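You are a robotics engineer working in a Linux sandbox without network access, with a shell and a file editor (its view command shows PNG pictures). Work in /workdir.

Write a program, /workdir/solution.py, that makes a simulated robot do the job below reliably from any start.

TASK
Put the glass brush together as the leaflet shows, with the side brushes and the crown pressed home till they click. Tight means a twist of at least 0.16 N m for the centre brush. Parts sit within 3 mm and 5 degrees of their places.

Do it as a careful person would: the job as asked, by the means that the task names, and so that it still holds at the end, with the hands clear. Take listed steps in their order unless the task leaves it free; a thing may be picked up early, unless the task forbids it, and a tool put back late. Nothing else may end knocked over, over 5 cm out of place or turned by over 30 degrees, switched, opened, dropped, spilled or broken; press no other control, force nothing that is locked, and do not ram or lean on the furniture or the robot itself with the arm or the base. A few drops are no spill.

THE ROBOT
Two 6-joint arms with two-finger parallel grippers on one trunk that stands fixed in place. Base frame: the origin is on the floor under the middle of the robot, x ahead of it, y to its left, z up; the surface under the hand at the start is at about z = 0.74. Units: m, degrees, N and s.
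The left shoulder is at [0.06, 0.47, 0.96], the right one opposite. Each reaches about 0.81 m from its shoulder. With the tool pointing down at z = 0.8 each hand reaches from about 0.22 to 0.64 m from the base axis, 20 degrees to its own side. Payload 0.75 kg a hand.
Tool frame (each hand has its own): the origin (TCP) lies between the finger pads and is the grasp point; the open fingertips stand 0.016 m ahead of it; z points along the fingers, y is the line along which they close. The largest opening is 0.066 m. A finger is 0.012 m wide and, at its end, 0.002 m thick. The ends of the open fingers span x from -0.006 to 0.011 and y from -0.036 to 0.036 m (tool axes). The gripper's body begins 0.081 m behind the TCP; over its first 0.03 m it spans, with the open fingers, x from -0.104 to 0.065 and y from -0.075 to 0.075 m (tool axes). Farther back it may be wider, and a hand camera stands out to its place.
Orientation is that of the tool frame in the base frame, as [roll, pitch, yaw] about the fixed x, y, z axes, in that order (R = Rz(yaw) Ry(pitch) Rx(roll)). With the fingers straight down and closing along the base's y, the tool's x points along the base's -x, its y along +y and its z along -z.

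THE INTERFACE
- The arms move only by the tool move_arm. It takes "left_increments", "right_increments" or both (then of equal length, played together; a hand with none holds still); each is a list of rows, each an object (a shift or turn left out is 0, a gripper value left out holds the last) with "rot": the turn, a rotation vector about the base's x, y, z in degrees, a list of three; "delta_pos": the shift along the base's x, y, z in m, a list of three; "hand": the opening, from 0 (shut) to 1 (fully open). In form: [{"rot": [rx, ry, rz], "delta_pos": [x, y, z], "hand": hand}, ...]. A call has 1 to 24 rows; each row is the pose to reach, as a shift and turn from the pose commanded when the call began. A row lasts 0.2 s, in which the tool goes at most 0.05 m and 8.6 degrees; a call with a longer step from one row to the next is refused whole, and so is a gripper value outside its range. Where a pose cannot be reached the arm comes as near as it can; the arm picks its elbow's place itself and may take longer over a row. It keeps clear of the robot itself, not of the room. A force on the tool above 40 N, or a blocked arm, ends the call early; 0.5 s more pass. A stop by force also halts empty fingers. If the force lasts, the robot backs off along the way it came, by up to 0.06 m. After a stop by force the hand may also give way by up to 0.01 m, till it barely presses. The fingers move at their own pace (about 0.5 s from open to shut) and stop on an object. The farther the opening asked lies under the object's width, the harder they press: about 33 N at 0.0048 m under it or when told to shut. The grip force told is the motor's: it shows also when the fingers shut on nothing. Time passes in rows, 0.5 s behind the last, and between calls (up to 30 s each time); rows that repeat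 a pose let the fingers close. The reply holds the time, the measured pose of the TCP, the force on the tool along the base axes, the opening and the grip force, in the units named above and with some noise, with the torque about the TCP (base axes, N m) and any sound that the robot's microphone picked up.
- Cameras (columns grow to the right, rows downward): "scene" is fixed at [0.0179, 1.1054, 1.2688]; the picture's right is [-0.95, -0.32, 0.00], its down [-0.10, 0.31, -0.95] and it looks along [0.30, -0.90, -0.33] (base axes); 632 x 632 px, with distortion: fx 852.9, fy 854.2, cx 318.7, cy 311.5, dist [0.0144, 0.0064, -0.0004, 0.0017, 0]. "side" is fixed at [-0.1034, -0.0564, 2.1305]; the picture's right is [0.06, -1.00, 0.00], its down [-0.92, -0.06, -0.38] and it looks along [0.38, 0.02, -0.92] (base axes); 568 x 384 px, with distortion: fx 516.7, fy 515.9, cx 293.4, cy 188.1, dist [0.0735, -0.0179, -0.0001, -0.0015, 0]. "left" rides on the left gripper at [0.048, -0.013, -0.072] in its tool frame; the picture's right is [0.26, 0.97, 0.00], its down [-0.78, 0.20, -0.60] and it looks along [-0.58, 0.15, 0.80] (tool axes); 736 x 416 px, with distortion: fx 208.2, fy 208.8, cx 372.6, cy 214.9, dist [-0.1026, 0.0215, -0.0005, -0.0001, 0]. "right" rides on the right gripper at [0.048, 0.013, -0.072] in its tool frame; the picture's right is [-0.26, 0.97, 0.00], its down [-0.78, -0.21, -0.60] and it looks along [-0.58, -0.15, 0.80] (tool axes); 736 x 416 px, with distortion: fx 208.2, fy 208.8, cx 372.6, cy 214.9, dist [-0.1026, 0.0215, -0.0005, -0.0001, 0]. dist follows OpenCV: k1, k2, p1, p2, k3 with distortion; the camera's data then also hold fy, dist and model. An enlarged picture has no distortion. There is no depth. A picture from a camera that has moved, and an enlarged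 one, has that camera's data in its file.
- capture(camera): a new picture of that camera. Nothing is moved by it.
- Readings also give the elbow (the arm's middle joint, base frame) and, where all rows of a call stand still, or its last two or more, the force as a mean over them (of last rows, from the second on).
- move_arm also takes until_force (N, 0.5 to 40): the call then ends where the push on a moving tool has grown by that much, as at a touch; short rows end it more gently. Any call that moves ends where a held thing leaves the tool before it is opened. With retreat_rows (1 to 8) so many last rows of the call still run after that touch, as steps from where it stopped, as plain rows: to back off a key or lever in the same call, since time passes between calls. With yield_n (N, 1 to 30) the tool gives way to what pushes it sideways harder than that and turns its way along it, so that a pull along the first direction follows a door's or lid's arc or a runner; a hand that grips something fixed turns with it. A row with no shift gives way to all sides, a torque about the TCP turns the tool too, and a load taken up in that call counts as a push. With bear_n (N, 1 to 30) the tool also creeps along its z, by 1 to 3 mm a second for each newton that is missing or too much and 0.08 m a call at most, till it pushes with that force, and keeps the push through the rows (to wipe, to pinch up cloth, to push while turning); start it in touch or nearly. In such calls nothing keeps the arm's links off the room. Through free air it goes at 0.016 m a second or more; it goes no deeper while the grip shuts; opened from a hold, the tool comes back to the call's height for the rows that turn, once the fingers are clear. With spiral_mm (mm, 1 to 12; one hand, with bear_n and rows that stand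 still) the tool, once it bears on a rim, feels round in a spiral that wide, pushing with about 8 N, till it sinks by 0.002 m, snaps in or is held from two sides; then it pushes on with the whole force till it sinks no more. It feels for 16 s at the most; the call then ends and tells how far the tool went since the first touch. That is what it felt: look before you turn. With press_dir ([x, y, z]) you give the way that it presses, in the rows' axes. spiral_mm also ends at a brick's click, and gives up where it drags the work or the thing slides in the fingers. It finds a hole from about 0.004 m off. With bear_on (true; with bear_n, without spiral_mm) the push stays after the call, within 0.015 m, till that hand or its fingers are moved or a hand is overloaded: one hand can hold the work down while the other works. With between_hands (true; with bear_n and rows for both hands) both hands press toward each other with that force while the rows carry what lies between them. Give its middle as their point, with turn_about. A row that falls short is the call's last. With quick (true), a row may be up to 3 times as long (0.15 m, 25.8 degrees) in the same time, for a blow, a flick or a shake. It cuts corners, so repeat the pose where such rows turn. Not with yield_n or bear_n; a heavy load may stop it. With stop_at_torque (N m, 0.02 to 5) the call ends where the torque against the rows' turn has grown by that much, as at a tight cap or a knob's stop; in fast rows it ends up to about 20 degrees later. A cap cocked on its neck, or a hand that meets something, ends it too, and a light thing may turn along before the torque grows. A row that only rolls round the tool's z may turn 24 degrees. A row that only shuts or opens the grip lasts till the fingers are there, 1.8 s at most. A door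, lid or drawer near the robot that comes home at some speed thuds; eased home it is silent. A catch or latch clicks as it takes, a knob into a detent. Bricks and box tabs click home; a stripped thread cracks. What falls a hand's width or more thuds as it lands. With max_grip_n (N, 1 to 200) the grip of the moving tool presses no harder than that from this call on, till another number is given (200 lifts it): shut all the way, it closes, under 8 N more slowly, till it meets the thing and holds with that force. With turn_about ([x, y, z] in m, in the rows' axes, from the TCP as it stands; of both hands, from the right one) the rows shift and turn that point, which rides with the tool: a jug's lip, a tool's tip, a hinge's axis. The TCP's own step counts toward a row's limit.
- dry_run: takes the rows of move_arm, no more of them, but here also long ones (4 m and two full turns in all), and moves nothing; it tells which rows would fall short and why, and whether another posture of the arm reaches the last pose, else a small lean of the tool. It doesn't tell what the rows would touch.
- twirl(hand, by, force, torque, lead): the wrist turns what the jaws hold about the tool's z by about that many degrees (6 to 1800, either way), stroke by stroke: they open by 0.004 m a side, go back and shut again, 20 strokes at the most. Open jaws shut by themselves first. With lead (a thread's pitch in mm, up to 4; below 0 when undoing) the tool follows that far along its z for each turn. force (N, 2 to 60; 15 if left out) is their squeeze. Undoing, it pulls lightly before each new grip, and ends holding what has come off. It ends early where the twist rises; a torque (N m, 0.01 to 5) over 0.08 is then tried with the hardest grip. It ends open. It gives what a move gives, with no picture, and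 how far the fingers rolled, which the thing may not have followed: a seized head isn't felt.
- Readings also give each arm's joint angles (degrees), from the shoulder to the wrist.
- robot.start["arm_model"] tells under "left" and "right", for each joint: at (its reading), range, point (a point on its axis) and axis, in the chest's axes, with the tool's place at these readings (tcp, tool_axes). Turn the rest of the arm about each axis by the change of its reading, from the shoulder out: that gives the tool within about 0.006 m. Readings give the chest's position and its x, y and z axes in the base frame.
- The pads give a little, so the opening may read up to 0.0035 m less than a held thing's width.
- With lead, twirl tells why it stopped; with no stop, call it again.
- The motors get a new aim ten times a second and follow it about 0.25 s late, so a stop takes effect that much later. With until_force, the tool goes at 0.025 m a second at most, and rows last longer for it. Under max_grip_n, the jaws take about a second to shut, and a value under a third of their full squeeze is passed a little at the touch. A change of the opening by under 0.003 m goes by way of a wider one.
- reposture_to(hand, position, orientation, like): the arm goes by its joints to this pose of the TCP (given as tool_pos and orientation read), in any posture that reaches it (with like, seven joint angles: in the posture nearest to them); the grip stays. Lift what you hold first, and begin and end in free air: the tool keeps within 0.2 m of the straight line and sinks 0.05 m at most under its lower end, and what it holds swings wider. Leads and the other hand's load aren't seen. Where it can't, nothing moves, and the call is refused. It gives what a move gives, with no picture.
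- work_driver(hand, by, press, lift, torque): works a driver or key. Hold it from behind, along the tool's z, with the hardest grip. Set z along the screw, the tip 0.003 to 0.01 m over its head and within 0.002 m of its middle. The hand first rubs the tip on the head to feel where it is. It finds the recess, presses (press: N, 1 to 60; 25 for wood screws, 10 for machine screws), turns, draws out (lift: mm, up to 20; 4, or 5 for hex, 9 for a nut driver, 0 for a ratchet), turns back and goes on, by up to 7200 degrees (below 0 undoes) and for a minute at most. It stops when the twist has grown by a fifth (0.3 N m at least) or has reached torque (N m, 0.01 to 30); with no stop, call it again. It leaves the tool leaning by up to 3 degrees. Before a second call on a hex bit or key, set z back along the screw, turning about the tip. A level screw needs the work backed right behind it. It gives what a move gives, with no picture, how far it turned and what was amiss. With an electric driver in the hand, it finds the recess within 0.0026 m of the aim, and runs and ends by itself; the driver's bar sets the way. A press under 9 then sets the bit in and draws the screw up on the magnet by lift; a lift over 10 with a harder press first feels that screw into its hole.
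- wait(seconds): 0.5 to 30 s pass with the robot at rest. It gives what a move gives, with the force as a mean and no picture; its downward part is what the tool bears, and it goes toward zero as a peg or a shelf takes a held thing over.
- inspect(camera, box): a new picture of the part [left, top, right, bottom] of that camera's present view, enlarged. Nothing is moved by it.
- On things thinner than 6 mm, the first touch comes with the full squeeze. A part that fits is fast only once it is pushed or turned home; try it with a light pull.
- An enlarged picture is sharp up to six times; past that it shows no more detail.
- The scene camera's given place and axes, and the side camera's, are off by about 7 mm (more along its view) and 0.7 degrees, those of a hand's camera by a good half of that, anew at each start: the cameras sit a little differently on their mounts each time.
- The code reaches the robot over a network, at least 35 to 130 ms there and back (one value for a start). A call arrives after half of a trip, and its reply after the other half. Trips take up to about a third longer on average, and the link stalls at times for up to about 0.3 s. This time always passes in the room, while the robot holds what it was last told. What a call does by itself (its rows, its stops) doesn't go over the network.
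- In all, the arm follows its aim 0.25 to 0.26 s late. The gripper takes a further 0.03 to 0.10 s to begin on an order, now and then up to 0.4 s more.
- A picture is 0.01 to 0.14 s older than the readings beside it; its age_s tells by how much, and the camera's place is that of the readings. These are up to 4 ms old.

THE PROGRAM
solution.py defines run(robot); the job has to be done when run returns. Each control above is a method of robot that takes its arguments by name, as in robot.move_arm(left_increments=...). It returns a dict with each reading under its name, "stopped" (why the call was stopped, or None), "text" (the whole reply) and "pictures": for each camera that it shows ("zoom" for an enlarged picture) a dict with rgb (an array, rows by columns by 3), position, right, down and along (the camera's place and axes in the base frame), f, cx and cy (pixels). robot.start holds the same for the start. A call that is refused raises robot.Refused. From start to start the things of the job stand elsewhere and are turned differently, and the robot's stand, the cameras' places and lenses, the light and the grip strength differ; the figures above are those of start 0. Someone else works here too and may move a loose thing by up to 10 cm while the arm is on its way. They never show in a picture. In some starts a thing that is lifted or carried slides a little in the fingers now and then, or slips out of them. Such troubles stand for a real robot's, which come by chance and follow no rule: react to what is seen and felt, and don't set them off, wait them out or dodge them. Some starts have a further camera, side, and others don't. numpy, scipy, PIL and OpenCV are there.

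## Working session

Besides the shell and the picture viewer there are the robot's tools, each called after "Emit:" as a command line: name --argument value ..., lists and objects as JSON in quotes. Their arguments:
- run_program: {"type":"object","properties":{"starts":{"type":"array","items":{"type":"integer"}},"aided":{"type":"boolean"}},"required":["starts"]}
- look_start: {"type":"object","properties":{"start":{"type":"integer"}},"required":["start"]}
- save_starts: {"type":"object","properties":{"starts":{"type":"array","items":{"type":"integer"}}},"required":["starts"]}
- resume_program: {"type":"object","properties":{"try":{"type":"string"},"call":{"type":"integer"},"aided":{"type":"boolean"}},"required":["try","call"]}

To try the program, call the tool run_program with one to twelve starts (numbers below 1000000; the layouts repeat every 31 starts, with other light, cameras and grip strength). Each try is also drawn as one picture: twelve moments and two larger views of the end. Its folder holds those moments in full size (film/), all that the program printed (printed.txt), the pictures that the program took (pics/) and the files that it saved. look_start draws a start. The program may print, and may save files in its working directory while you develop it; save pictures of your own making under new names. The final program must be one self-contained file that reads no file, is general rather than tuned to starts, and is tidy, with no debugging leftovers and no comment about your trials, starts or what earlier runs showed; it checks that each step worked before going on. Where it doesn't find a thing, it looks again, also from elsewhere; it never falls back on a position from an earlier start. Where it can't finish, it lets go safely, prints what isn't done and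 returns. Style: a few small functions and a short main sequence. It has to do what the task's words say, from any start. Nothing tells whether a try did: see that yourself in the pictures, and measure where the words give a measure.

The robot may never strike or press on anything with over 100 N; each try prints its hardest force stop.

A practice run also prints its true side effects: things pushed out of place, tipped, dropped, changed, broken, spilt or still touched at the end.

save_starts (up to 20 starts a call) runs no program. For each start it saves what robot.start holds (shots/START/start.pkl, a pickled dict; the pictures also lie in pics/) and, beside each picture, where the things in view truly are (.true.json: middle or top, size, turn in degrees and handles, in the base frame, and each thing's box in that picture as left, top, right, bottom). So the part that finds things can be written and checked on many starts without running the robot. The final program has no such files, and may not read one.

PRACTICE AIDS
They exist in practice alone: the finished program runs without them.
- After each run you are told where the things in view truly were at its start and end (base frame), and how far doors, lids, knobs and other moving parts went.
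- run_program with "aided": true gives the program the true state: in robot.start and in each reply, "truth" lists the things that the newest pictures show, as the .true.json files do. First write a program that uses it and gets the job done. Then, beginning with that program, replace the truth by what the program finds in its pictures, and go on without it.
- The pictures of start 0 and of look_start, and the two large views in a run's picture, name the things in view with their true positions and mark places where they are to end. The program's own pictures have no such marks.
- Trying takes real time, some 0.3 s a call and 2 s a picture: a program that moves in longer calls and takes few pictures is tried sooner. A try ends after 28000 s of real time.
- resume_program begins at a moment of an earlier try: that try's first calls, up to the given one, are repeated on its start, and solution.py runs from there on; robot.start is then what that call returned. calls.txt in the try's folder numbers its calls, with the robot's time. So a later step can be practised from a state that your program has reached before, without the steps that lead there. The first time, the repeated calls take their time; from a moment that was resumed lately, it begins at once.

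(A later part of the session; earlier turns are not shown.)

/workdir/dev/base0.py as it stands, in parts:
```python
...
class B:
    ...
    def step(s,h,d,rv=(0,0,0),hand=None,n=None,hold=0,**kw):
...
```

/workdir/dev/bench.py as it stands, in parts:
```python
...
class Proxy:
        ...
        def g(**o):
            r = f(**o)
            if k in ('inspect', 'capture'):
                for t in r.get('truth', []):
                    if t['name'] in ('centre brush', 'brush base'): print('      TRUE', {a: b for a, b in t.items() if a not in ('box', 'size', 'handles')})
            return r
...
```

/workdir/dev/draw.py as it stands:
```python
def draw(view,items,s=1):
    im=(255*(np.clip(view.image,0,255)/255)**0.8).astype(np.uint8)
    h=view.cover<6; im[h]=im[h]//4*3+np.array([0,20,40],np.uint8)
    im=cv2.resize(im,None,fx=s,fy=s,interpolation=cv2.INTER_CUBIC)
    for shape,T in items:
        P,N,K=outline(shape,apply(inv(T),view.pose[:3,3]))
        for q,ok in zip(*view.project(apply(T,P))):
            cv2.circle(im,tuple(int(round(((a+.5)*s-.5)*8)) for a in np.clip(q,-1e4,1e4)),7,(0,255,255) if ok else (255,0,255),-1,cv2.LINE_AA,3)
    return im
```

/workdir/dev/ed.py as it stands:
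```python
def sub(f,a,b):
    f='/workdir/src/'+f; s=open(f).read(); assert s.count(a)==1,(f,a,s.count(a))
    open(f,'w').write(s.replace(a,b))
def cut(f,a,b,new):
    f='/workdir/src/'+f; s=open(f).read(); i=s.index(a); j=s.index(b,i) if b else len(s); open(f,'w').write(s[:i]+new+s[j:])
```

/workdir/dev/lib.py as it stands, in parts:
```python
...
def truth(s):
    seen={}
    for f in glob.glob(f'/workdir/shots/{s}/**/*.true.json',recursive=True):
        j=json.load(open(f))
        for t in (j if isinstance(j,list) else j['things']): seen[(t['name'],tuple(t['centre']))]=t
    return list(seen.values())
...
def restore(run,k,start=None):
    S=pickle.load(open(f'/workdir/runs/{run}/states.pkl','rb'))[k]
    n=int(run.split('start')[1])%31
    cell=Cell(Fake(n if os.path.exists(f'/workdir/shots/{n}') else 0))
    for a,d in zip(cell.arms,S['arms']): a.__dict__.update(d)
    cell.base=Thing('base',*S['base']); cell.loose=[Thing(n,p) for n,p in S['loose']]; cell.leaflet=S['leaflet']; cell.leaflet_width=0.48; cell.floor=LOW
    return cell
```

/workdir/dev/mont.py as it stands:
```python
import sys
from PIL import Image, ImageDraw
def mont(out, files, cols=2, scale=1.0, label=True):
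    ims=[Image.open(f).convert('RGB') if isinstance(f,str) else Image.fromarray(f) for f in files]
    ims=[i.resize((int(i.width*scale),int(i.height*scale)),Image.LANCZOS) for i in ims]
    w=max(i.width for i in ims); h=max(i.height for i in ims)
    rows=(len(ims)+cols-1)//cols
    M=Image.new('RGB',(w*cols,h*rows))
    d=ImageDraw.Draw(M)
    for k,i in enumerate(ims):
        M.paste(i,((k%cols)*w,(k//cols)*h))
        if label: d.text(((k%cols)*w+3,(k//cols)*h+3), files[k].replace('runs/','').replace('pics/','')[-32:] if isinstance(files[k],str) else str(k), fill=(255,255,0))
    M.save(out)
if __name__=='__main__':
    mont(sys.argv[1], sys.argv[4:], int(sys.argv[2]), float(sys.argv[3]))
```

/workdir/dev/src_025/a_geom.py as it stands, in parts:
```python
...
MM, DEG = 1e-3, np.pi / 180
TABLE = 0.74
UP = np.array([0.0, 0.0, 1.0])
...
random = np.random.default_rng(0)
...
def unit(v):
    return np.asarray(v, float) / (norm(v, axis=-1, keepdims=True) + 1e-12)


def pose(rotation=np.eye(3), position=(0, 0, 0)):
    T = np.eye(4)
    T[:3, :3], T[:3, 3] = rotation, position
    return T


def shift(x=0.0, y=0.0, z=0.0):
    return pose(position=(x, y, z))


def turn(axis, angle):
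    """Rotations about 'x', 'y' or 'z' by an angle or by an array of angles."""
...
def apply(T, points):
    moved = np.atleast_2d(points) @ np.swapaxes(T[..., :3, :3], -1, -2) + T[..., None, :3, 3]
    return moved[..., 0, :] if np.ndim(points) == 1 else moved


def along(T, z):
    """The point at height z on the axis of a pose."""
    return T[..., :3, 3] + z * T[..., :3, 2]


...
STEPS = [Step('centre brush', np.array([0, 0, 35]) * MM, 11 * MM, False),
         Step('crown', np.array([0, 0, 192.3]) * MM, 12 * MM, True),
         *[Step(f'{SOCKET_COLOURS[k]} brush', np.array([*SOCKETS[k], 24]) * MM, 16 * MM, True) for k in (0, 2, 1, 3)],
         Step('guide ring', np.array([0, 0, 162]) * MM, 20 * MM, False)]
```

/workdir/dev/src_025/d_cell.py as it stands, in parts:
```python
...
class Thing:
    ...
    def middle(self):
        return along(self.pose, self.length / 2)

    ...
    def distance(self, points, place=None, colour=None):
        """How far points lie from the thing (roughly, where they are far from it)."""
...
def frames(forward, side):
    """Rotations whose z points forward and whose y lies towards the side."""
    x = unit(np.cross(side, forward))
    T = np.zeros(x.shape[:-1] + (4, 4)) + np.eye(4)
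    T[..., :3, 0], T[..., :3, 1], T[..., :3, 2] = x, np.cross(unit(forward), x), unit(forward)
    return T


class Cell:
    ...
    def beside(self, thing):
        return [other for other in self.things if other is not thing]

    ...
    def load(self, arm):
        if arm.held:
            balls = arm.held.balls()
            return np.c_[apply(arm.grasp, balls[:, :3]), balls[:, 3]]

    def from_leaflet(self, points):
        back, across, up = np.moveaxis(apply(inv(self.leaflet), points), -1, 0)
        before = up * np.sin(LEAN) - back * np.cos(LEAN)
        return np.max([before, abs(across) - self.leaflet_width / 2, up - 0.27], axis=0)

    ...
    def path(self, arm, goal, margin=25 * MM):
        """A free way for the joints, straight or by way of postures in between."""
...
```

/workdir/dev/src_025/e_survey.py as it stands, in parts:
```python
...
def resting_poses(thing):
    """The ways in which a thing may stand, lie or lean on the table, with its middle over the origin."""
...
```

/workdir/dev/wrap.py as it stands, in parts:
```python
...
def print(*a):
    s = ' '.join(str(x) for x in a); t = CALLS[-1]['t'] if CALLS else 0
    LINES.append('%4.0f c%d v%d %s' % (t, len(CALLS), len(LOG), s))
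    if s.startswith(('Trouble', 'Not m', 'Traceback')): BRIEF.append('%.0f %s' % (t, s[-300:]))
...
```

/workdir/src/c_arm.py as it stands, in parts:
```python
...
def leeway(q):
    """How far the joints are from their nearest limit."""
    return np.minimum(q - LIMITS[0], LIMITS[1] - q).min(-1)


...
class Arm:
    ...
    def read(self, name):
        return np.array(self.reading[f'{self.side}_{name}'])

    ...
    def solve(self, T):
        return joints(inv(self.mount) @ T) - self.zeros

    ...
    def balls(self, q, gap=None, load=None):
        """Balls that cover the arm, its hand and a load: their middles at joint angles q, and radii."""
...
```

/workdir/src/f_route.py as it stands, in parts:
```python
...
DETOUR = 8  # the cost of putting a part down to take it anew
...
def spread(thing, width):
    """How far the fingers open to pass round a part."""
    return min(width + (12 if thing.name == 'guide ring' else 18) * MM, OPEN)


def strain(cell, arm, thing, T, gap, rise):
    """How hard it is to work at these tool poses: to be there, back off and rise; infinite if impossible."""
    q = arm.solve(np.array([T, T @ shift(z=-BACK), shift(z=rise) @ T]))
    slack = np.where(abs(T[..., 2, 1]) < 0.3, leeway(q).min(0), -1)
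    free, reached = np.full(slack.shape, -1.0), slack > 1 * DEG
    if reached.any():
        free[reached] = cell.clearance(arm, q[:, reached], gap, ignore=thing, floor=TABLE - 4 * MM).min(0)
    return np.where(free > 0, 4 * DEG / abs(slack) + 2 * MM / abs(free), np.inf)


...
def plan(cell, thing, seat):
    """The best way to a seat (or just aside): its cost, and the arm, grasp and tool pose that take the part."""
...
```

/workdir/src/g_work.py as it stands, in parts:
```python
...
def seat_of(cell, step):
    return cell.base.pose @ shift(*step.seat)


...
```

```bash
cd /workdir; export PYTHONPATH=$PYTHONPATH:dev; ls shots | sort -n | tr '\n' ' '; python3 - <<'E'
from lib import *
for s in sorted(map(int,os.listdir('shots')))[:3]:
    for t in truth(s): print(s,{k:v for k,v in t.items() if k!='box'})
E
```

```text
0 1 2 3 4 5 6 7 8 9 10 11 12 13 14 15 0 {'name': 'brush base', 'centre': [0.444, -0.076, 0.763], 'size': [0.17, 0.17, 0.046], 'yaw': -86.0, 'tilt': 0, 'foot_top_z': [0.74, 0.786]}
0 {'name': 'guide ring', 'centre': [0.478, -0.444, 0.754], 'size': [0.126, 0.126, 0.012], 'yaw': 84.0, 'tilt': 0, 'foot_top_z': [0.747, 0.76]}
0 {'name': 'centre brush', 'centre': [0.563, -0.223, 0.827], 'size': [0.054, 0.054, 0.174], 'yaw': 56.0, 'tilt': 0, 'foot_top_z': [0.74, 0.914]}
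0 {'name': 'crown brush', 'centre': [0.352, -0.223, 0.767], 'size': [0.038, 0.038, 0.038], 'yaw': 101.0, 'tilt': 0, 'foot_top_z': [0.748, 0.785]}
0 {'name': 'side brush', 'centre': [0.363, 0.31, 0.819], 'size': [0.046, 0.046, 0.158], 'yaw': -31.0, 'tilt': 0, 'foot_top_z': [0.74, 0.898]}
0 {'name': 'side brush', 'centre': [0.526, 0.063, 0.819], 'size': [0.046, 0.046, 0.158], 'yaw': -153.0, 'tilt': 0, 'foot_top_z': [0.74, 0.898]}
0 {'name': 'side brush', 'centre': [0.341, 0.023, 0.763], 'size': [0.046, 0.046, 0.158], 'yaw': 79.0, 'tilt': 90, 'foot_top_z': [0.731, 0.794]}
0 {'name': 'side brush', 'centre': [0.411, 0.2, 0.771], 'size': [0.046, 0.046, 0.158], 'yaw': 98.0, 'tilt': 90, 'foot_top_z': [0.748, 0.794]}
0 {'name': 'side brush board', 'centre': [0.433, 0.185, 0.753], 'size': [0.18, 0.18, 0.026], 'yaw': -92.0, 'tilt': 0, 'foot_top_z': [0.74, 0.766]}
0 {'name': 'centre brush board', 'centre': [0.435, -0.34, 0.752], 'size': [0.25, 0.19, 0.024], 'yaw': -90.0, 'tilt': 0, 'foot_top_z': [0.74, 0.764]}
1 {'name': 'brush base', 'centre': [0.467, -0.055, 0.763], 'size': [0.17, 0.17, 0.046], 'yaw': -80.0, 'tilt': 0, 'foot_top_z': [0.74, 0.786]}
1 {'name': 'guide ring', 'centre': [0.383, -0.472, 0.753], 'size': [0.126, 0.126, 0.012], 'yaw': 130.0, 'tilt': 6, 'foot_top_z': [0.738, 0.768]}
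1 {'name': 'centre brush', 'centre': [0.568, -0.37, 0.767], 'size': [0.054, 0.054, 0.174], 'yaw': -101.0, 'tilt': 90, 'foot_top_z': [0.73, 0.804]}
1 {'name': 'crown brush', 'centre': [0.535, -0.213, 0.759], 'size': [0.038, 0.038, 0.038], 'yaw': 121.0, 'tilt': 0, 'foot_top_z': [0.74, 0.778]}
1 {'name': 'side brush', 'centre': [0.331, 0.159, 0.771], 'size': [0.046, 0.046, 0.158], 'yaw': -177.0, 'tilt': 90, 'foot_top_z': [0.739, 0.802]}
1 {'name': 'side brush', 'centre': [0.318, -0.069, 0.819], 'size': [0.046, 0.046, 0.158], 'yaw': -63.0, 'tilt': 0, 'foot_top_z': [0.74, 0.898]}
1 {'name': 'side brush', 'centre': [0.463, 0.327, 0.819], 'size': [0.046, 0.046, 0.158], 'yaw': -95.0, 'tilt': 0, 'foot_top_z': [0.74, 0.898]}
1 {'name': 'side brush', 'centre': [0.527, 0.153, 0.819], 'size': [0.046, 0.046, 0.158], 'yaw': 18.0, 'tilt': 0, 'foot_top_z': [0.74, 0.898]}
1 {'name': 'side brush board', 'centre': [0.324, 0.178, 0.753], 'size': [0.18, 0.18, 0.026], 'yaw': -91.0, 'tilt': 0, 'foot_top_z': [0.74, 0.766]}
1 {'name': 'centre brush board', 'centre': [0.38, -0.338, 0.752], 'size': [0.25, 0.19, 0.024], 'yaw': -92.0, 'tilt': 0, 'foot_top_z': [0.74, 0.764]}
1 {'name': 'glass brush leaflet', 'centre': [0.698, -0.061, 0.873], 'size': [0.42, 0.193, 0.265], 'yaw': -96.0, 'tilt': 0, 'foot_top_z': [0.74, 1.005]}
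2 {'name': 'brush base', 'centre': [0.476, -0.114, 0.763], 'size': [0.17, 0.17, 0.046], 'yaw': -89.0, 'tilt': 0, 'foot_top_z': [0.74, 0.786]}
2 {'name': 'guide ring', 'centre': [0.485, -0.483, 0.753], 'size': [0.126, 0.126, 0.012], 'yaw': -120.0, 'tilt': 7, 'foot_top_z': [0.738, 0.769]}
2 {'name': 'centre brush', 'centre': [0.582, -0.307, 0.827], 'size': [0.054, 0.054, 0.174], 'yaw': 116.0, 'tilt': 0, 'foot_top_z': [0.74, 0.914]}
2 {'name': 'crown brush', 'centre': [0.469, -0.267, 0.767], 'size': [0.038, 0.038, 0.038], 'yaw': 88.0, 'tilt': 0, 'foot_top_z': [0.748, 0.786]}
2 {'name': 'side brush', 'centre': [0.566, 0.148, 0.819], 'size': [0.046, 0.046, 0.158], 'yaw': 12.0, 'tilt': 0, 'foot_top_z': [0.74, 0.898]}
2 {'name': 'side brush', 'centre': [0.367, 0.273, 0.819], 'size': [0.046, 0.046, 0.158], 'yaw': -176.0, 'tilt': 0, 'foot_top_z': [0.74, 0.898]}
2 {'name': 'side brush', 'centre': [0.525, 0.063, 0.819], 'size': [0.046, 0.046, 0.158], 'yaw': 170.0, 'tilt': 0, 'foot_top_z': [0.74, 0.898]}
2 {'name': 'side brush', 'centre': [0.503, 0.279, 0.819], 'size': [0.046, 0.046, 0.158], 'yaw': -116.0, 'tilt': 0, 'foot_top_z': [0.74, 0.898]}
2 {'name': 'side brush board', 'centre': [0.407, 0.114, 0.753], 'size': [0.18, 0.18, 0.026], 'yaw': -73.0, 'tilt': 0, 'foot_top_z': [0.74, 0.766]}
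2 {'name': 'centre brush board', 'centre': [0.421, -0.395, 0.752], 'size': [0.25, 0.19, 0.024], 'yaw': -86.0, 'tilt': 0, 'foot_top_z': [0.74, 0.764]}
```

```bash
cd /workdir; export PYTHONPATH=$PYTHONPATH:dev; nproc; cat > /tmp/stress.py <<'E'
from lib import *
from multiprocessing import Pool
exec(open(sys.argv[1]).read()) if len(sys.argv)>1 else None
runs=[d[5:] for d in sorted(glob.glob('runs/018_start*')+glob.glob('runs/019_start*')+glob.glob('runs/023_start*')+glob.glob('runs/017_start*')) if os.path.exists(d+'/states.pkl')]
def case(seed):
    r=np.random.default_rng(seed); run=runs[r.integers(len(runs))]
    S=pickle.load(open(f'/workdir/runs/{run}/states.pkl','rb')); k=r.integers(min(len(S),7))
    if [s['tag'] for s in S[:k+1]]!=[s.name for s in STEPS[:k+1]]: return None
    cell=restore(run,k); step=STEPS[k]
    th=[t for t in cell.loose if t.name==step.name][0]
    for _ in range(100):
        P=th.pose
        if 'brush' in th.name:
            P=resting_poses(th)[0 if r.random()<0.35 else 1+r.integers(36)]
            P=shift(*th.middle()[:2],-3*MM)@P
        else: P=shift(*th.middle())@turn('z',r.uniform(0,6.3))@shift(*-th.middle())@P
        P=shift(*r.uniform(-0.07,0.07,2))@P
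        pts=apply(P,th.balls()[:,:3]); m=along(P,th.length/2)
        if min([o.distance(pts).min() for o in cell.beside(th)])>0.015 and cell.from_leaflet(pts).min()>0.015 and 0.3<m[0]<0.6 and -0.55<m[1]<0.4: break
    else: return None
    th.pose=P
    t0=time.process_time(); cost,arm,g,T=plan(cell,th,seat_of(cell,step))
    return seed,run,int(k),th.name,m,P[:3,2],cost,(arm.side,g.mounts,round(np.arccos(-g.pose[2,2])/DEG),round(abs(T[2,1]),2)) if arm else None,time.process_time()-t0
with Pool(os.cpu_count()) as p: R=[x for x in p.map(case,range(500)) if x]
print(len(R),'none',sum(x[6]==np.inf for x in R),'detour',sum(DETOUR<x[6]<np.inf for x in R),'rolled',sum(x[7][3]>0.3 for x in R if x[7]),'time %.1f'%np.mean([x[8] for x in R]))
for x in R:
    if x[6]>DETOUR: print(*x[:6],'%.1f'%x[6],x[7])
E
time OMP_NUM_THREADS=1 OPENBLAS_NUM_THREADS=1 python3 /tmp/stress.py
```

```text
2
384 none 1 detour 1 rolled 0 time 0.6
54 018_start12 1 crown [ 0.42 -0.23  0.76] [-0.23 -0.16 -0.96] 8.3 ('right', False, 160, np.float64(0.16))
128 019_start33 4 blue brush [0.58 0.11 0.76] [0.5  0.87 0.  ] inf None
real	2m1.716s
user	3m40.397s
sys	0m17.042s
```

```bash
cd /workdir; export PYTHONPATH=$PYTHONPATH:dev; python3 - <<'E'
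from ed import *
f='f_route.py'
sub(f,'''    slack = np.where(abs(T[..., 2, 1]) < 0.3, leeway(q).min(0), -1)
''','''    roll = abs(T[..., 2, 1])
    slack = np.where(roll < 0.72, leeway(q).min(0), -1)
''')
sub(f,"2 * MM / abs(free), np.inf)","2 * MM / abs(free) + 12 * roll * (roll > 0.3), np.inf)")
E
cat > /tmp/g.py <<'E'
from lib import *
def show(cell,th,step):
    cost,arm,g,T=plan(cell,th,seat_of(cell,step))
    print(cost,arm and (arm.side,g.mounts,round(np.arccos(-g.pose[2,2])/DEG),g.width,T[:3,1],T[:3,2],arm.solve(T)/DEG))
    if arm:
        P,R=arm.balls(arm.solve(T),spread(th,g.width)); print('floor %.1f'%((P[:,2]-R-TABLE).min()/MM), 'leaflet %.1f'%((cell.from_leaflet(P)-R).min()/MM))
cell=restore('023_start19',3)
th=[t for t in cell.loose if t.name=='red brush'][0]
show(cell,th,STEPS[3])
cell=restore('019_start33',4)
th=[t for t in cell.loose if t.name=='blue brush'][0]
z=unit([0.5,0.87,0]); th.pose=shift(0.58,0.11,0.763)@frames(z,UP)@shift(z=-0.079)
show(cell,th,STEPS[4])
E
python3 /tmp/g.py
```

```text
6.876401623697022 ('right', True, 50, 0.018000000000000002, array([-0.6 ,  0.69,  0.41]), array([ 0.26,  0.65, -0.71]), array([ 36.97,  57.07,  65.09,  53.2 ,  27.15, -38.17]))
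floor 7.1 leaflet 72.7
6.227475022385732 ('left', True, 80, 0.018000000000000002, array([ 0.82, -0.47,  0.31]), array([ 0.18, -0.3 , -0.94]), array([-25.27,  59.05,  51.45, -16.74,  53.58, 104.36]))
floor 8.5 leaflet 87.1
```

```bash
cd /workdir && ls && wc -l src/*.py && cat dev/build.sh dev/final.sh && cat src/g_work.py
```

```text
dev
pics
runs
shots
solution.py
src
start0
  117 src/a_geom.py
  219 src/b_vision.py
  189 src/c_arm.py
  241 src/d_cell.py
  201 src/e_survey.py
  111 src/f_route.py
  402 src/g_work.py
 1480 total
#!/bin/bash
cd /workdir; cat src/*.py dev/debug.py "$@" > solution.py; python3 -c "import ast;ast.parse(open('solution.py').read())"
#!/bin/bash
cd /workdir; cat src/*.py | grep -vE '^\s*(DEBUG|TRACE|SEEN|SHOWN|STATE|KEEP)\(' > solution.py
python3 - <<'P'
import ast, re, collections
s = open('solution.py').read(); t = ast.parse(s)
names = collections.Counter(re.findall(r'\w+', s))
for n in ast.walk(t):
    if isinstance(n, (ast.FunctionDef, ast.ClassDef)):
        if names[n.name] < 2 and n.name not in ('__init__', 'run'): print('unused', n.name)
    if isinstance(n, ast.FunctionDef):
        st = {x.id for x in ast.walk(n) if isinstance(x, ast.Name) and isinstance(x.ctx, ast.Store)} | {a.arg for a in n.args.args}
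        ld = {x.id for x in ast.walk(n) if isinstance(x, ast.Name) and isinstance(x.ctx, ast.Load)}
        if st - ld - {'_', 'self'}: print('unused in', n.name, st - ld - {'_', 'self'})
    if isinstance(n, ast.Assign) and n in t.body:
        for x in ast.walk(n.targets[0]):
            if isinstance(x, ast.Name) and names[x.id] < 2: print('unused', x.id)
    if isinstance(n, (ast.Import, ast.ImportFrom)):
        for a in n.names:
            if names[a.asname or a.name] < 2: print('unused', a.name)
print(len(s.split('\n')), 'lines; longest', max(map(len, s.split('\n'))))
P


# ---------------------------------------------------------------- taking, passing and putting down

def refit(cell, thing, views, guesses, reach=8):
    """Corrects a thing's pose by new pictures; tells if they show it."""
    fit = best_fit(views, thing.shape, guesses, cell.beside(thing), reach)
    SEEN(thing, views, fit)
    if fit.score > 0.37:
        thing.pose = fit.pose
    return fit.score > 0.37


def check_base(cell, views):
    if not refit(cell, cell.base, views, resting_guesses(cell.base, cell.base.pose)):
        raise Trouble('the base has moved')


def locate(cell, arm, thing):
    cell.park(cell.other(arm))
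    if not find(cell, cell.look(arm, thing), thing, 0.4):
        thing.pose = None
        cell.loose.remove(thing)
        raise Trouble(f'the {thing.name} is not where it was seen')


def close_on(cell, arm, thing, grasp, T):
    """Brings the open hand before a part, sees that it is still there, and grips it."""
    arm.gap = spread(thing, grasp.width)
    cell.approach(arm, T @ shift(z=-BACK))
    views = [cell.snap(arm, thing.marks())]
    fit = Fit(views, thing.shape, thing.pose, (1, 1, 1, 0.2, 0.2, 0.5), 5, cell.beside(thing))
    SEEN(thing, views, fit)
    if fit.score < 0.36 and fit.count > 30:
        raise Trouble(f'the {thing.name} has moved')
    T, thing.pose = fit.pose @ inv(thing.pose) @ T, fit.pose
    arm.glide(T, 3, 8 * MM)
    grip = inv(arm.tool()) @ thing.pose
    width = arm.grip(0)
    STATE(arm, 'grip', T)
    if not grasp.width - 6 * MM < width < grasp.width + 9 * MM:
        back_off(arm, spread(thing, max(width, grasp.width)))
        raise Trouble(f'the fingers missed the {thing.name}')
    arm.held, arm.grasp, arm.width, arm.mounts = thing, grip, width, grasp.mounts


def back_off(arm, gap):
    arm.held = None
    arm.grip(gap)
    arm.glide(arm.tool() @ shift(z=-BACK), pace=8 * MM)


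def let_go(arm):
    arm.ease()
    back_off(arm, spread(arm.held, arm.width) - 2 * MM)


def take(cell, thing, seat=None):
    """Picks a part up with a grasp that leads on to its seat; returns the arm, or None if there is no way."""
    locate(cell, plan(cell, thing, seat)[1] or cell.arms[int(thing.middle()[1] < 0)], thing)
    _, arm, grasp, T = plan(cell, thing, seat)
    if arm:
        cell.park(cell.other(arm))
        DEBUG('take', thing.name, arm.side, round(np.arccos(-grasp.pose[2, 2]) / DEG), grasp.mounts)
        close_on(cell, arm, thing, grasp, T)
        arm.glide(shift(z=50 * MM) @ T, pace=8 * MM)
        cell.withdraw(arm)
    return arm


def make_room(cell, thing):
    """Puts aside the nearest loose part that can be taken."""
    others = [other for other in cell.loose if other is not thing]
    for other in sorted(others, key=lambda other: other.distance(thing.marks()).min())[:3]:
        arm = take(cell, other)
        if arm:
            return put_down(cell, arm)


def measure_held(cell, arm, also=()):
    """The free hand looks how a part lies in the other one, where it may have slid or swung."""
    thing, pads = arm.held, arm.tool() @ shift(z=8 * MM)
    slips = [pads @ turn('y', swing * DEG) @ shift(x * MM, 0, z * MM) @ inv(pads)
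             for x, z in ((0, 0), (0, 10), (10, 0), (-10, 0)) for swing in (0, 10, -10, 22, -22, 40, -40)]
    for _ in range(2):
        if not arm.holds():
            raise Trouble(f'the {thing.name} has slipped out')
        views = cell.look(cell.other(arm), thing, also)
        if refit(cell, thing, views, [(slip @ thing.pose, (6, 6, 6, 4, 4, 3)) for slip in slips]):
            arm.grasp = inv(arm.tool()) @ thing.pose
            return views
    put_down(cell, arm)
    raise Trouble(f'the {thing.name} is not seen in the hand')


def hand_over(cell, giver, seat):
    thing, taker = giver.held, cell.other(giver)
    grasp = heir(mountings(cell, thing, seat), giver, thing, inv(giver.grasp))[1]
    if not grasp:
        put_down(cell, giver)
        raise Trouble(f'the {taker.side} hand cannot take the {thing.name} over')
    DEBUG('pass', round(np.arccos(-grasp.pose[2, 2]) / DEG))
    giving, taking = meeting(cell, giver, grasp)
    cell.park(taker)
    cell.travel(giver, giving)
    measure_held(cell, giver)
    close_on(cell, taker, thing, grasp, nearest(thing.pose @ spins(thing) @ grasp.pose, taker.tool(taking)))
    let_go(giver)
    cell.park(giver)
    return taker


def put_down(cell, arm):
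    """Sets a held part low on a free spot of the table: a short one upright, a long one so that it rolls sideways."""
    thing, gap, count = arm.held, spread(arm.held, arm.width), 5000
    yaw, tilt, roll = random.uniform(-1, 1, (3, count)) * np.array([[180], [80], [12]]) * DEG
    T = turn('z', yaw) @ turn('y', tilt) @ turn('x', np.pi + roll)
    skin = np.vstack([cell.load(arm), finger_balls(gap)])
    T[:, 2, 3] = TABLE - (T[:, 2, :3] @ skin[:, :3].T - skin[:, 3]).min(1)
    T[:, :2, 3] = random.uniform((0.28, -0.45), (0.52, 0.45), (count, 2))
    places = T @ arm.grasp
    points = apply(places, apply(inv(thing.pose), thing.marks()))
    free = np.min([other.distance(points) for other in cell.beside(thing)] + [cell.room(points, 0)], axis=(0, 2))
    lean = np.arccos(places[:, 2, 2].clip(-1, 1))
    fall = along(places, thing.length / 2)[:, 2] - TABLE + 0.1 * (thing.length < 0.1) * lean
    costs = strain(cell, arm, thing, T, gap, 50 * MM) + 0.08 / np.maximum(free, 1e-9) + 60 * fall
    costs += 3 * abs(T[:, 1, 3]) + 2 * abs(places[:, 1, 2])
    if costs.min() > 100:
        raise Trouble(f'no spot to put the {thing.name} down')
    DEBUG('put down', places[costs.argmin()][:3, 2:].T, 'cost %.1f' % costs.min())
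    cell.park(cell.other(arm))
    cell.approach(arm, shift(z=40 * MM) @ T[costs.argmin()])
    arm.glide(T[costs.argmin()], pace=4 * MM, learn=0)
    let_go(arm)


# ---------------------------------------------------------------- mounting

STROKE_STEP = 7.2


def seat_of(cell, step):
    return cell.base.pose @ shift(*step.seat)


def above_seat(cell, thing, step):
    """How high a part stands over its seat; infinite if it is beside it or askew."""
    T = inv(seat_of(cell, step)) @ thing.pose
    askew = norm(along(T, thing.length / 2)[:2]) > 3.5 * MM or abs(T[2, 2]) < np.cos(4 * DEG)
    return np.inf if askew else along(T, thing.length / 2)[2] - thing.length / 2


def press(arm, T, clicks):
    """Leans on the part from the shoulder, newton by newton, till it is home; tells if it is."""
    for _ in range(10 if clicks else 4):
        if arm.clicked if clicks else arm.tool()[2, 3] < T[2, 3] + 1.5 * MM:
            return True
        if arm.command([arm.aim + SHOULDER * norm(chain(arm.q)[2][:2, 3]) * DEG], rest=2):
            break
        STATE(arm, 'press', T)
    return arm.clicked or arm.tool()[2, 3] < T[2, 3] + (1 if clicks else 6) * MM


def dip(arm, T):
    """Lowers a held part through a tool pose by the shoulder alone, whose arc is steady; tells if it got by."""
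    q, foot = arm.solve(T), arm.grasp[:3, 3]
    sink = SHOULDER / norm(apply(inv(arm.mount) @ T, foot)[:2])
    for _ in range(10):
        arm.glide(arm.tool(q - 5 * MM * sink))
        crossing = arm.q + sink * apply(arm.tool() - T, foot)[2]
        miss = norm(apply(arm.tool(crossing) - T, foot))
        DEBUG('   miss %.1f' % (miss / MM), (arm.tool() - T)[:3, 3] / MM)
        if miss < 0.7 * MM and norm(arm.q - q + 5 * MM * sink) < 1 * DEG:
            break
    arm.drive([crossing + depth * MM * sink for depth in (-2, 1, 4, 7)], learn=0)
    STATE(arm, 'dip', T)
    return arm.tool()[2, 3] < T[2, 3] - 2.5 * MM


def set_in(cell, arm, step):
    """Carries the held part over its seat, lines it up by the other hand's pictures, and sets it home."""
    thing, hover = arm.held, shift(z=step.entry + 18 * MM)
    for attempt in range(6):
        options = seat_of(cell, step) @ spins(thing) @ inv(arm.grasp)
        costs = strain(cell, arm, thing, options, spread(thing, arm.width), 45 * MM) + winding(arm, options)
        if costs.min() == np.inf:
            break
        T = options[np.argmin(costs + (attempt > 0) * norm(options - arm.tool(), axis=(1, 2)))]
        cell.park(cell.other(arm))
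        cell.approach(arm, hover @ T)
        check_base(cell, measure_held(cell, arm, [cell.base.marks(seat_of(cell, step)[:3, 3])]))
        T = nearest(seat_of(cell, step) @ spins(thing) @ inv(arm.grasp), arm.tool())
        if leeway(arm.solve(T)) < 0 or norm((hover @ T - arm.tool())[:2, 3]) > 12 * MM:
            continue
        arm.clicked = False
        for miss in np.r_[[[0, 0]], random.normal(0, 0.8 * MM, (2, 2))]:
            if dip(arm, shift(*miss, step.entry) @ T):
                arm.glide(T, pace=3 * MM, learn=0)
                STATE(arm, 'down', T)
                if arm.tool()[2, 3] < T[2, 3] + step.entry - 4 * MM and press(arm, T, step.clicks):
                    return let_go(arm)
                break
        arm.ease()
        arm.glide(hover @ T, pace=4 * MM)
    put_down(cell, arm)
    raise Trouble(f'the {thing.name} does not go in')


def push_home(cell, thing, step):
    """Grips a part that stands in its seat and presses it home."""
    for _, arm, grasp in mountings(cell, thing, thing.pose)[:1]:
        cell.park(cell.other(arm))
        close_on(cell, arm, thing, grasp, easiest(cell, arm, thing, thing.pose, grasp, 45 * MM)[1])
        arm.clicked = False
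        press(arm, shift(z=-above_seat(cell, thing, step)) @ arm.tool(), step.clicks)
        let_go(arm)
        return arm
    raise Trouble(f'no hand can press the {thing.name} home')


def check_seat(cell, thing, step, arm):
    """Looks if a part that was let go sits on its seat."""
    views = cell.look(arm, thing, [cell.base.marks(thing.middle())])
    check_base(cell, views)
    slack = (1, 1, 5, 5, 5, 1) if thing.name == 'guide ring' else (1, 1, 5, 0.7, 0.7, 1)
    thing.pose = seat_of(cell, step)
    seen = refit(cell, thing, views, [(thing.pose, slack), (shift(z=6 * MM) @ thing.pose, slack)], 6)
    DEBUG('  above seat %.1f' % (above_seat(cell, thing, step) / MM))
    if not seen or above_seat(cell, thing, step) > 2.5 * MM:
        raise Trouble(f'the {thing.name} is not on its seat')


def stroke_plan(cell, brush):
    """The arm and the tool's poses, about the base's middle, of the longest easy clockwise stroke."""
    turns, options = turn('z', np.arange(0, -360, -STROKE_STEP) * DEG), []
    holds = [grasp for tilt in (0, 10, 20, 30, 45) for grasp in grasps(186 + tilt / 6, 29, 6, [tilt])]
    for arm, grasp in itertools.product(cell.arms, holds):
        ways = turns @ grasp.pose @ shift(2 * MM)
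        costs = strain(cell, arm, brush, shift(*cell.base.pose[:3, 3]) @ ways, OPEN, 0)
        for count in (19, 14, 10):
            worst = np.max([np.roll(costs, -k) for k in range(count)], axis=0)
            options.append((worst.min() + grasp.cost + 9 / count, arm, np.roll(ways, -worst.argmin(), 0)[:count]))
    cost, arm, way = min(options, key=lambda option: option[0])
    if cost == np.inf:
        raise Trouble('no hand can turn the centre brush')
    DEBUG('strokes', arm.side, round(np.arccos(-way[0, 2, 2]) / DEG), len(way))
    return arm, way


def grip_head(cell, arm, brush, height, way):
    """Sees where the base has got to and grips the centre brush's head; returns the joints' stroke from there."""
    arm.glide(shift(*cell.base.pose[:3, 3]) @ way[0])
    whole = cell.base.joined(brush, height * UP)
    views = [cell.snap(arm, cell.base.marks())]
    fit = best_fit(views, whole.shape, resting_guesses(whole, whole.pose))
    SEEN(whole, views, fit)
    if fit.score < 0.4:
        raise Trouble('the base has moved')
    cell.base.pose, brush.pose = fit.pose, fit.pose @ shift(z=height)
    way = shift(*along(fit.pose, 0.18) - 0.18 * UP) @ way
    for _ in range(3):
        arm.glide(way[0], 4, 8 * MM)
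        if 24 * MM < arm.grip(0) < 34 * MM:
            DEBUG('  grip err', (arm.tool() - way[0])[:3, 3] / MM)
            return arm.solve(shift(z=(arm.tool() - way[0])[2, 3] - 0.5 * MM) @ way)
        arm.grip(OPEN)
    back_off(arm, OPEN)
    raise Trouble('the fingers missed the centre brush')


def tighten(arm, path):
    """Turns on in small steps, bearing down, till the twist is well over what is asked; tells if it is."""
    twists = []
    for q in np.vstack([between(a, b, 2 * DEG) for a, b in zip(path[:4], path[1:5])]):
        arm.drive([q], 0, True)
        twists.append(arm.twisting())
        DEBUG('   tighten', 'M %.2f' % twists[-1], 'F', arm.read('force'), (q - arm.q) / DEG, 'w%.1f' % (arm.read('width') / MM))
        if twists[-1] > TIGHT_PEAK or sum(twists[-6:]) / 6 > TIGHT_MEAN:
            return True
    return False


def screw_home(cell, brush):
    """Turns the centre brush in, stroke by stroke, and tightens it once its twist has ended a stroke.

    Near the thread's end the hand bears down, so that the base does not turn along. It tightens
    with the forearm unrolled, where bearing down does not push the base aside.
    """
    arm, way = stroke_plan(cell, brush)
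    unrolled = abs(arm.solve(shift(*cell.base.pose[:3, 3]) @ way[1:-3])[:, 3]).argmin()
    start, turned, stopped, arm.gap = (inv(cell.base.pose) @ brush.pose)[2, 3], 0, False, OPEN
    cell.park(cell.other(arm))
    cell.approach(arm, shift(*cell.base.pose[:3, 3]) @ way[0] @ shift(z=-BACK))
    while turned < 5 * 360:
        left = max(start - PITCH * turned / 360 - SCREWED_HOME, 0)
        path = grip_head(cell, arm, brush, SCREWED_HOME + left, way[unrolled:] if stopped else way)
        if stopped and tighten(arm, path):
            arm.ease()
            back_off(arm, OPEN)
            return arm
        if stopped:
            stopped = False
        elif left < 0.9 * MM:
            stopped = arm.drive(path[1:], 0, True, stop_at_torque=0.22) or arm.twisting() > 0.22
        else:
            stopped = arm.drive(path[1:], 0, stop_at_torque=0.15)
        turned += STROKE_STEP * max(norm(path - arm.q, axis=1).argmin(), 1)
        DEBUG('  stroke %.0f left %.1f' % (turned, left / MM), 'M %.2f' % arm.twisting(), 'F', arm.read('force'), str(stopped)[:20])
        arm.ease()
        arm.grip(OPEN)
    back_off(arm, OPEN)
    raise Trouble('the centre brush does not get tight')


def choose(cell, step):
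    """The loose part for a step; of two alike, the one that leaves the easier way for both."""
    parts = [part for part in cell.loose if part.name == step.name]
    if not parts:
        raise Trouble(f'the {step.name} is not found')
    opposite = cell.base.pose @ shift(*step.seat * (-1, -1, 1))
    return min(parts, key=lambda part: -1 if above_seat(cell, part, step) < step.entry or len(parts) == 1 else
               plan(cell, part, seat_of(cell, step))[0]
               + sum(min(plan(cell, other, opposite)[0], 5) for other in parts if other is not part))


def bring(cell, step):
    """Gets a step's part into its seat from whatever state it is in; returns it and the arm that did it."""
    for arm in cell.arms:
        if arm.held and arm.held.name != step.name:
            put_down(cell, arm)
    arm = next((arm for arm in cell.arms if arm.held), None)
    thing = arm.held if arm else choose(cell, step)
    if not arm and above_seat(cell, thing, step) < step.entry - 4 * MM:
        return thing, push_home(cell, thing, step)
    arm = arm or take(cell, thing, seat_of(cell, step))
    if not arm:
        make_room(cell, thing)
        raise Trouble(f'no hand could get at the {thing.name}')
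    if not arm.mounts:
        arm = hand_over(cell, arm, seat_of(cell, step))
    set_in(cell, arm, step)
    return thing, arm


def mount(cell, step):
    """Does one step of the leaflet and checks it."""
    thing, arm = bring(cell, step)
    cell.park(arm)
    check_seat(cell, thing, step, cell.other(arm))
    if step.clicks and not arm.clicked:
        check_seat(cell, thing, step, push_home(cell, thing, step))
    if thing.name == 'centre brush':
        step = step._replace(seat=np.array([0, 0, SCREWED_HOME]))
        check_seat(cell, thing, step, screw_home(cell, thing))
    cell.base = cell.base.joined(thing, step.seat)
    cell.loose.remove(thing)
    cell.parts.remove(thing)


# ---------------------------------------------------------------- the job

def regain(cell):
    """After a trouble: sees what the hands still hold, brings them clear and looks the table over."""
    for arm in cell.arms:
        if arm.held and (not arm.holds() or cell.other(arm).held and not arm.mounts):
            back_off(arm, spread(arm.held, arm.width))
    for arm in cell.arms:
        cell.park(arm)
    survey(cell)


def persist(cell, action, recovery, tries):
    for attempt in range(tries):
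        try:
            if attempt:
                recovery(cell)
            return action(cell)
        except (Trouble, cell.robot.Refused) as trouble:
            print(f'Trouble: {trouble}.')
    raise Trouble('giving up')


def retire(cell):
    for arm in cell.arms:
        if arm.held and arm.holds():
            put_down(cell, arm)
    for arm in cell.arms:
        cell.park(arm)


def run(robot):
    cell, steps = Cell(robot), list(STEPS)
    try:
        persist(cell, calibrate, retire, 3)
        persist(cell, survey, retire, 2)
        while steps:
            persist(cell, lambda cell: mount(cell, steps[0]), regain, 6)
            print(f'The {steps.pop(0).name} is mounted.')
    except Trouble:
        print('Not mounted:', ', '.join(step.name for step in steps))
    with contextlib.suppress(Trouble):
        persist(cell, retire, lambda cell: None, 3)
```

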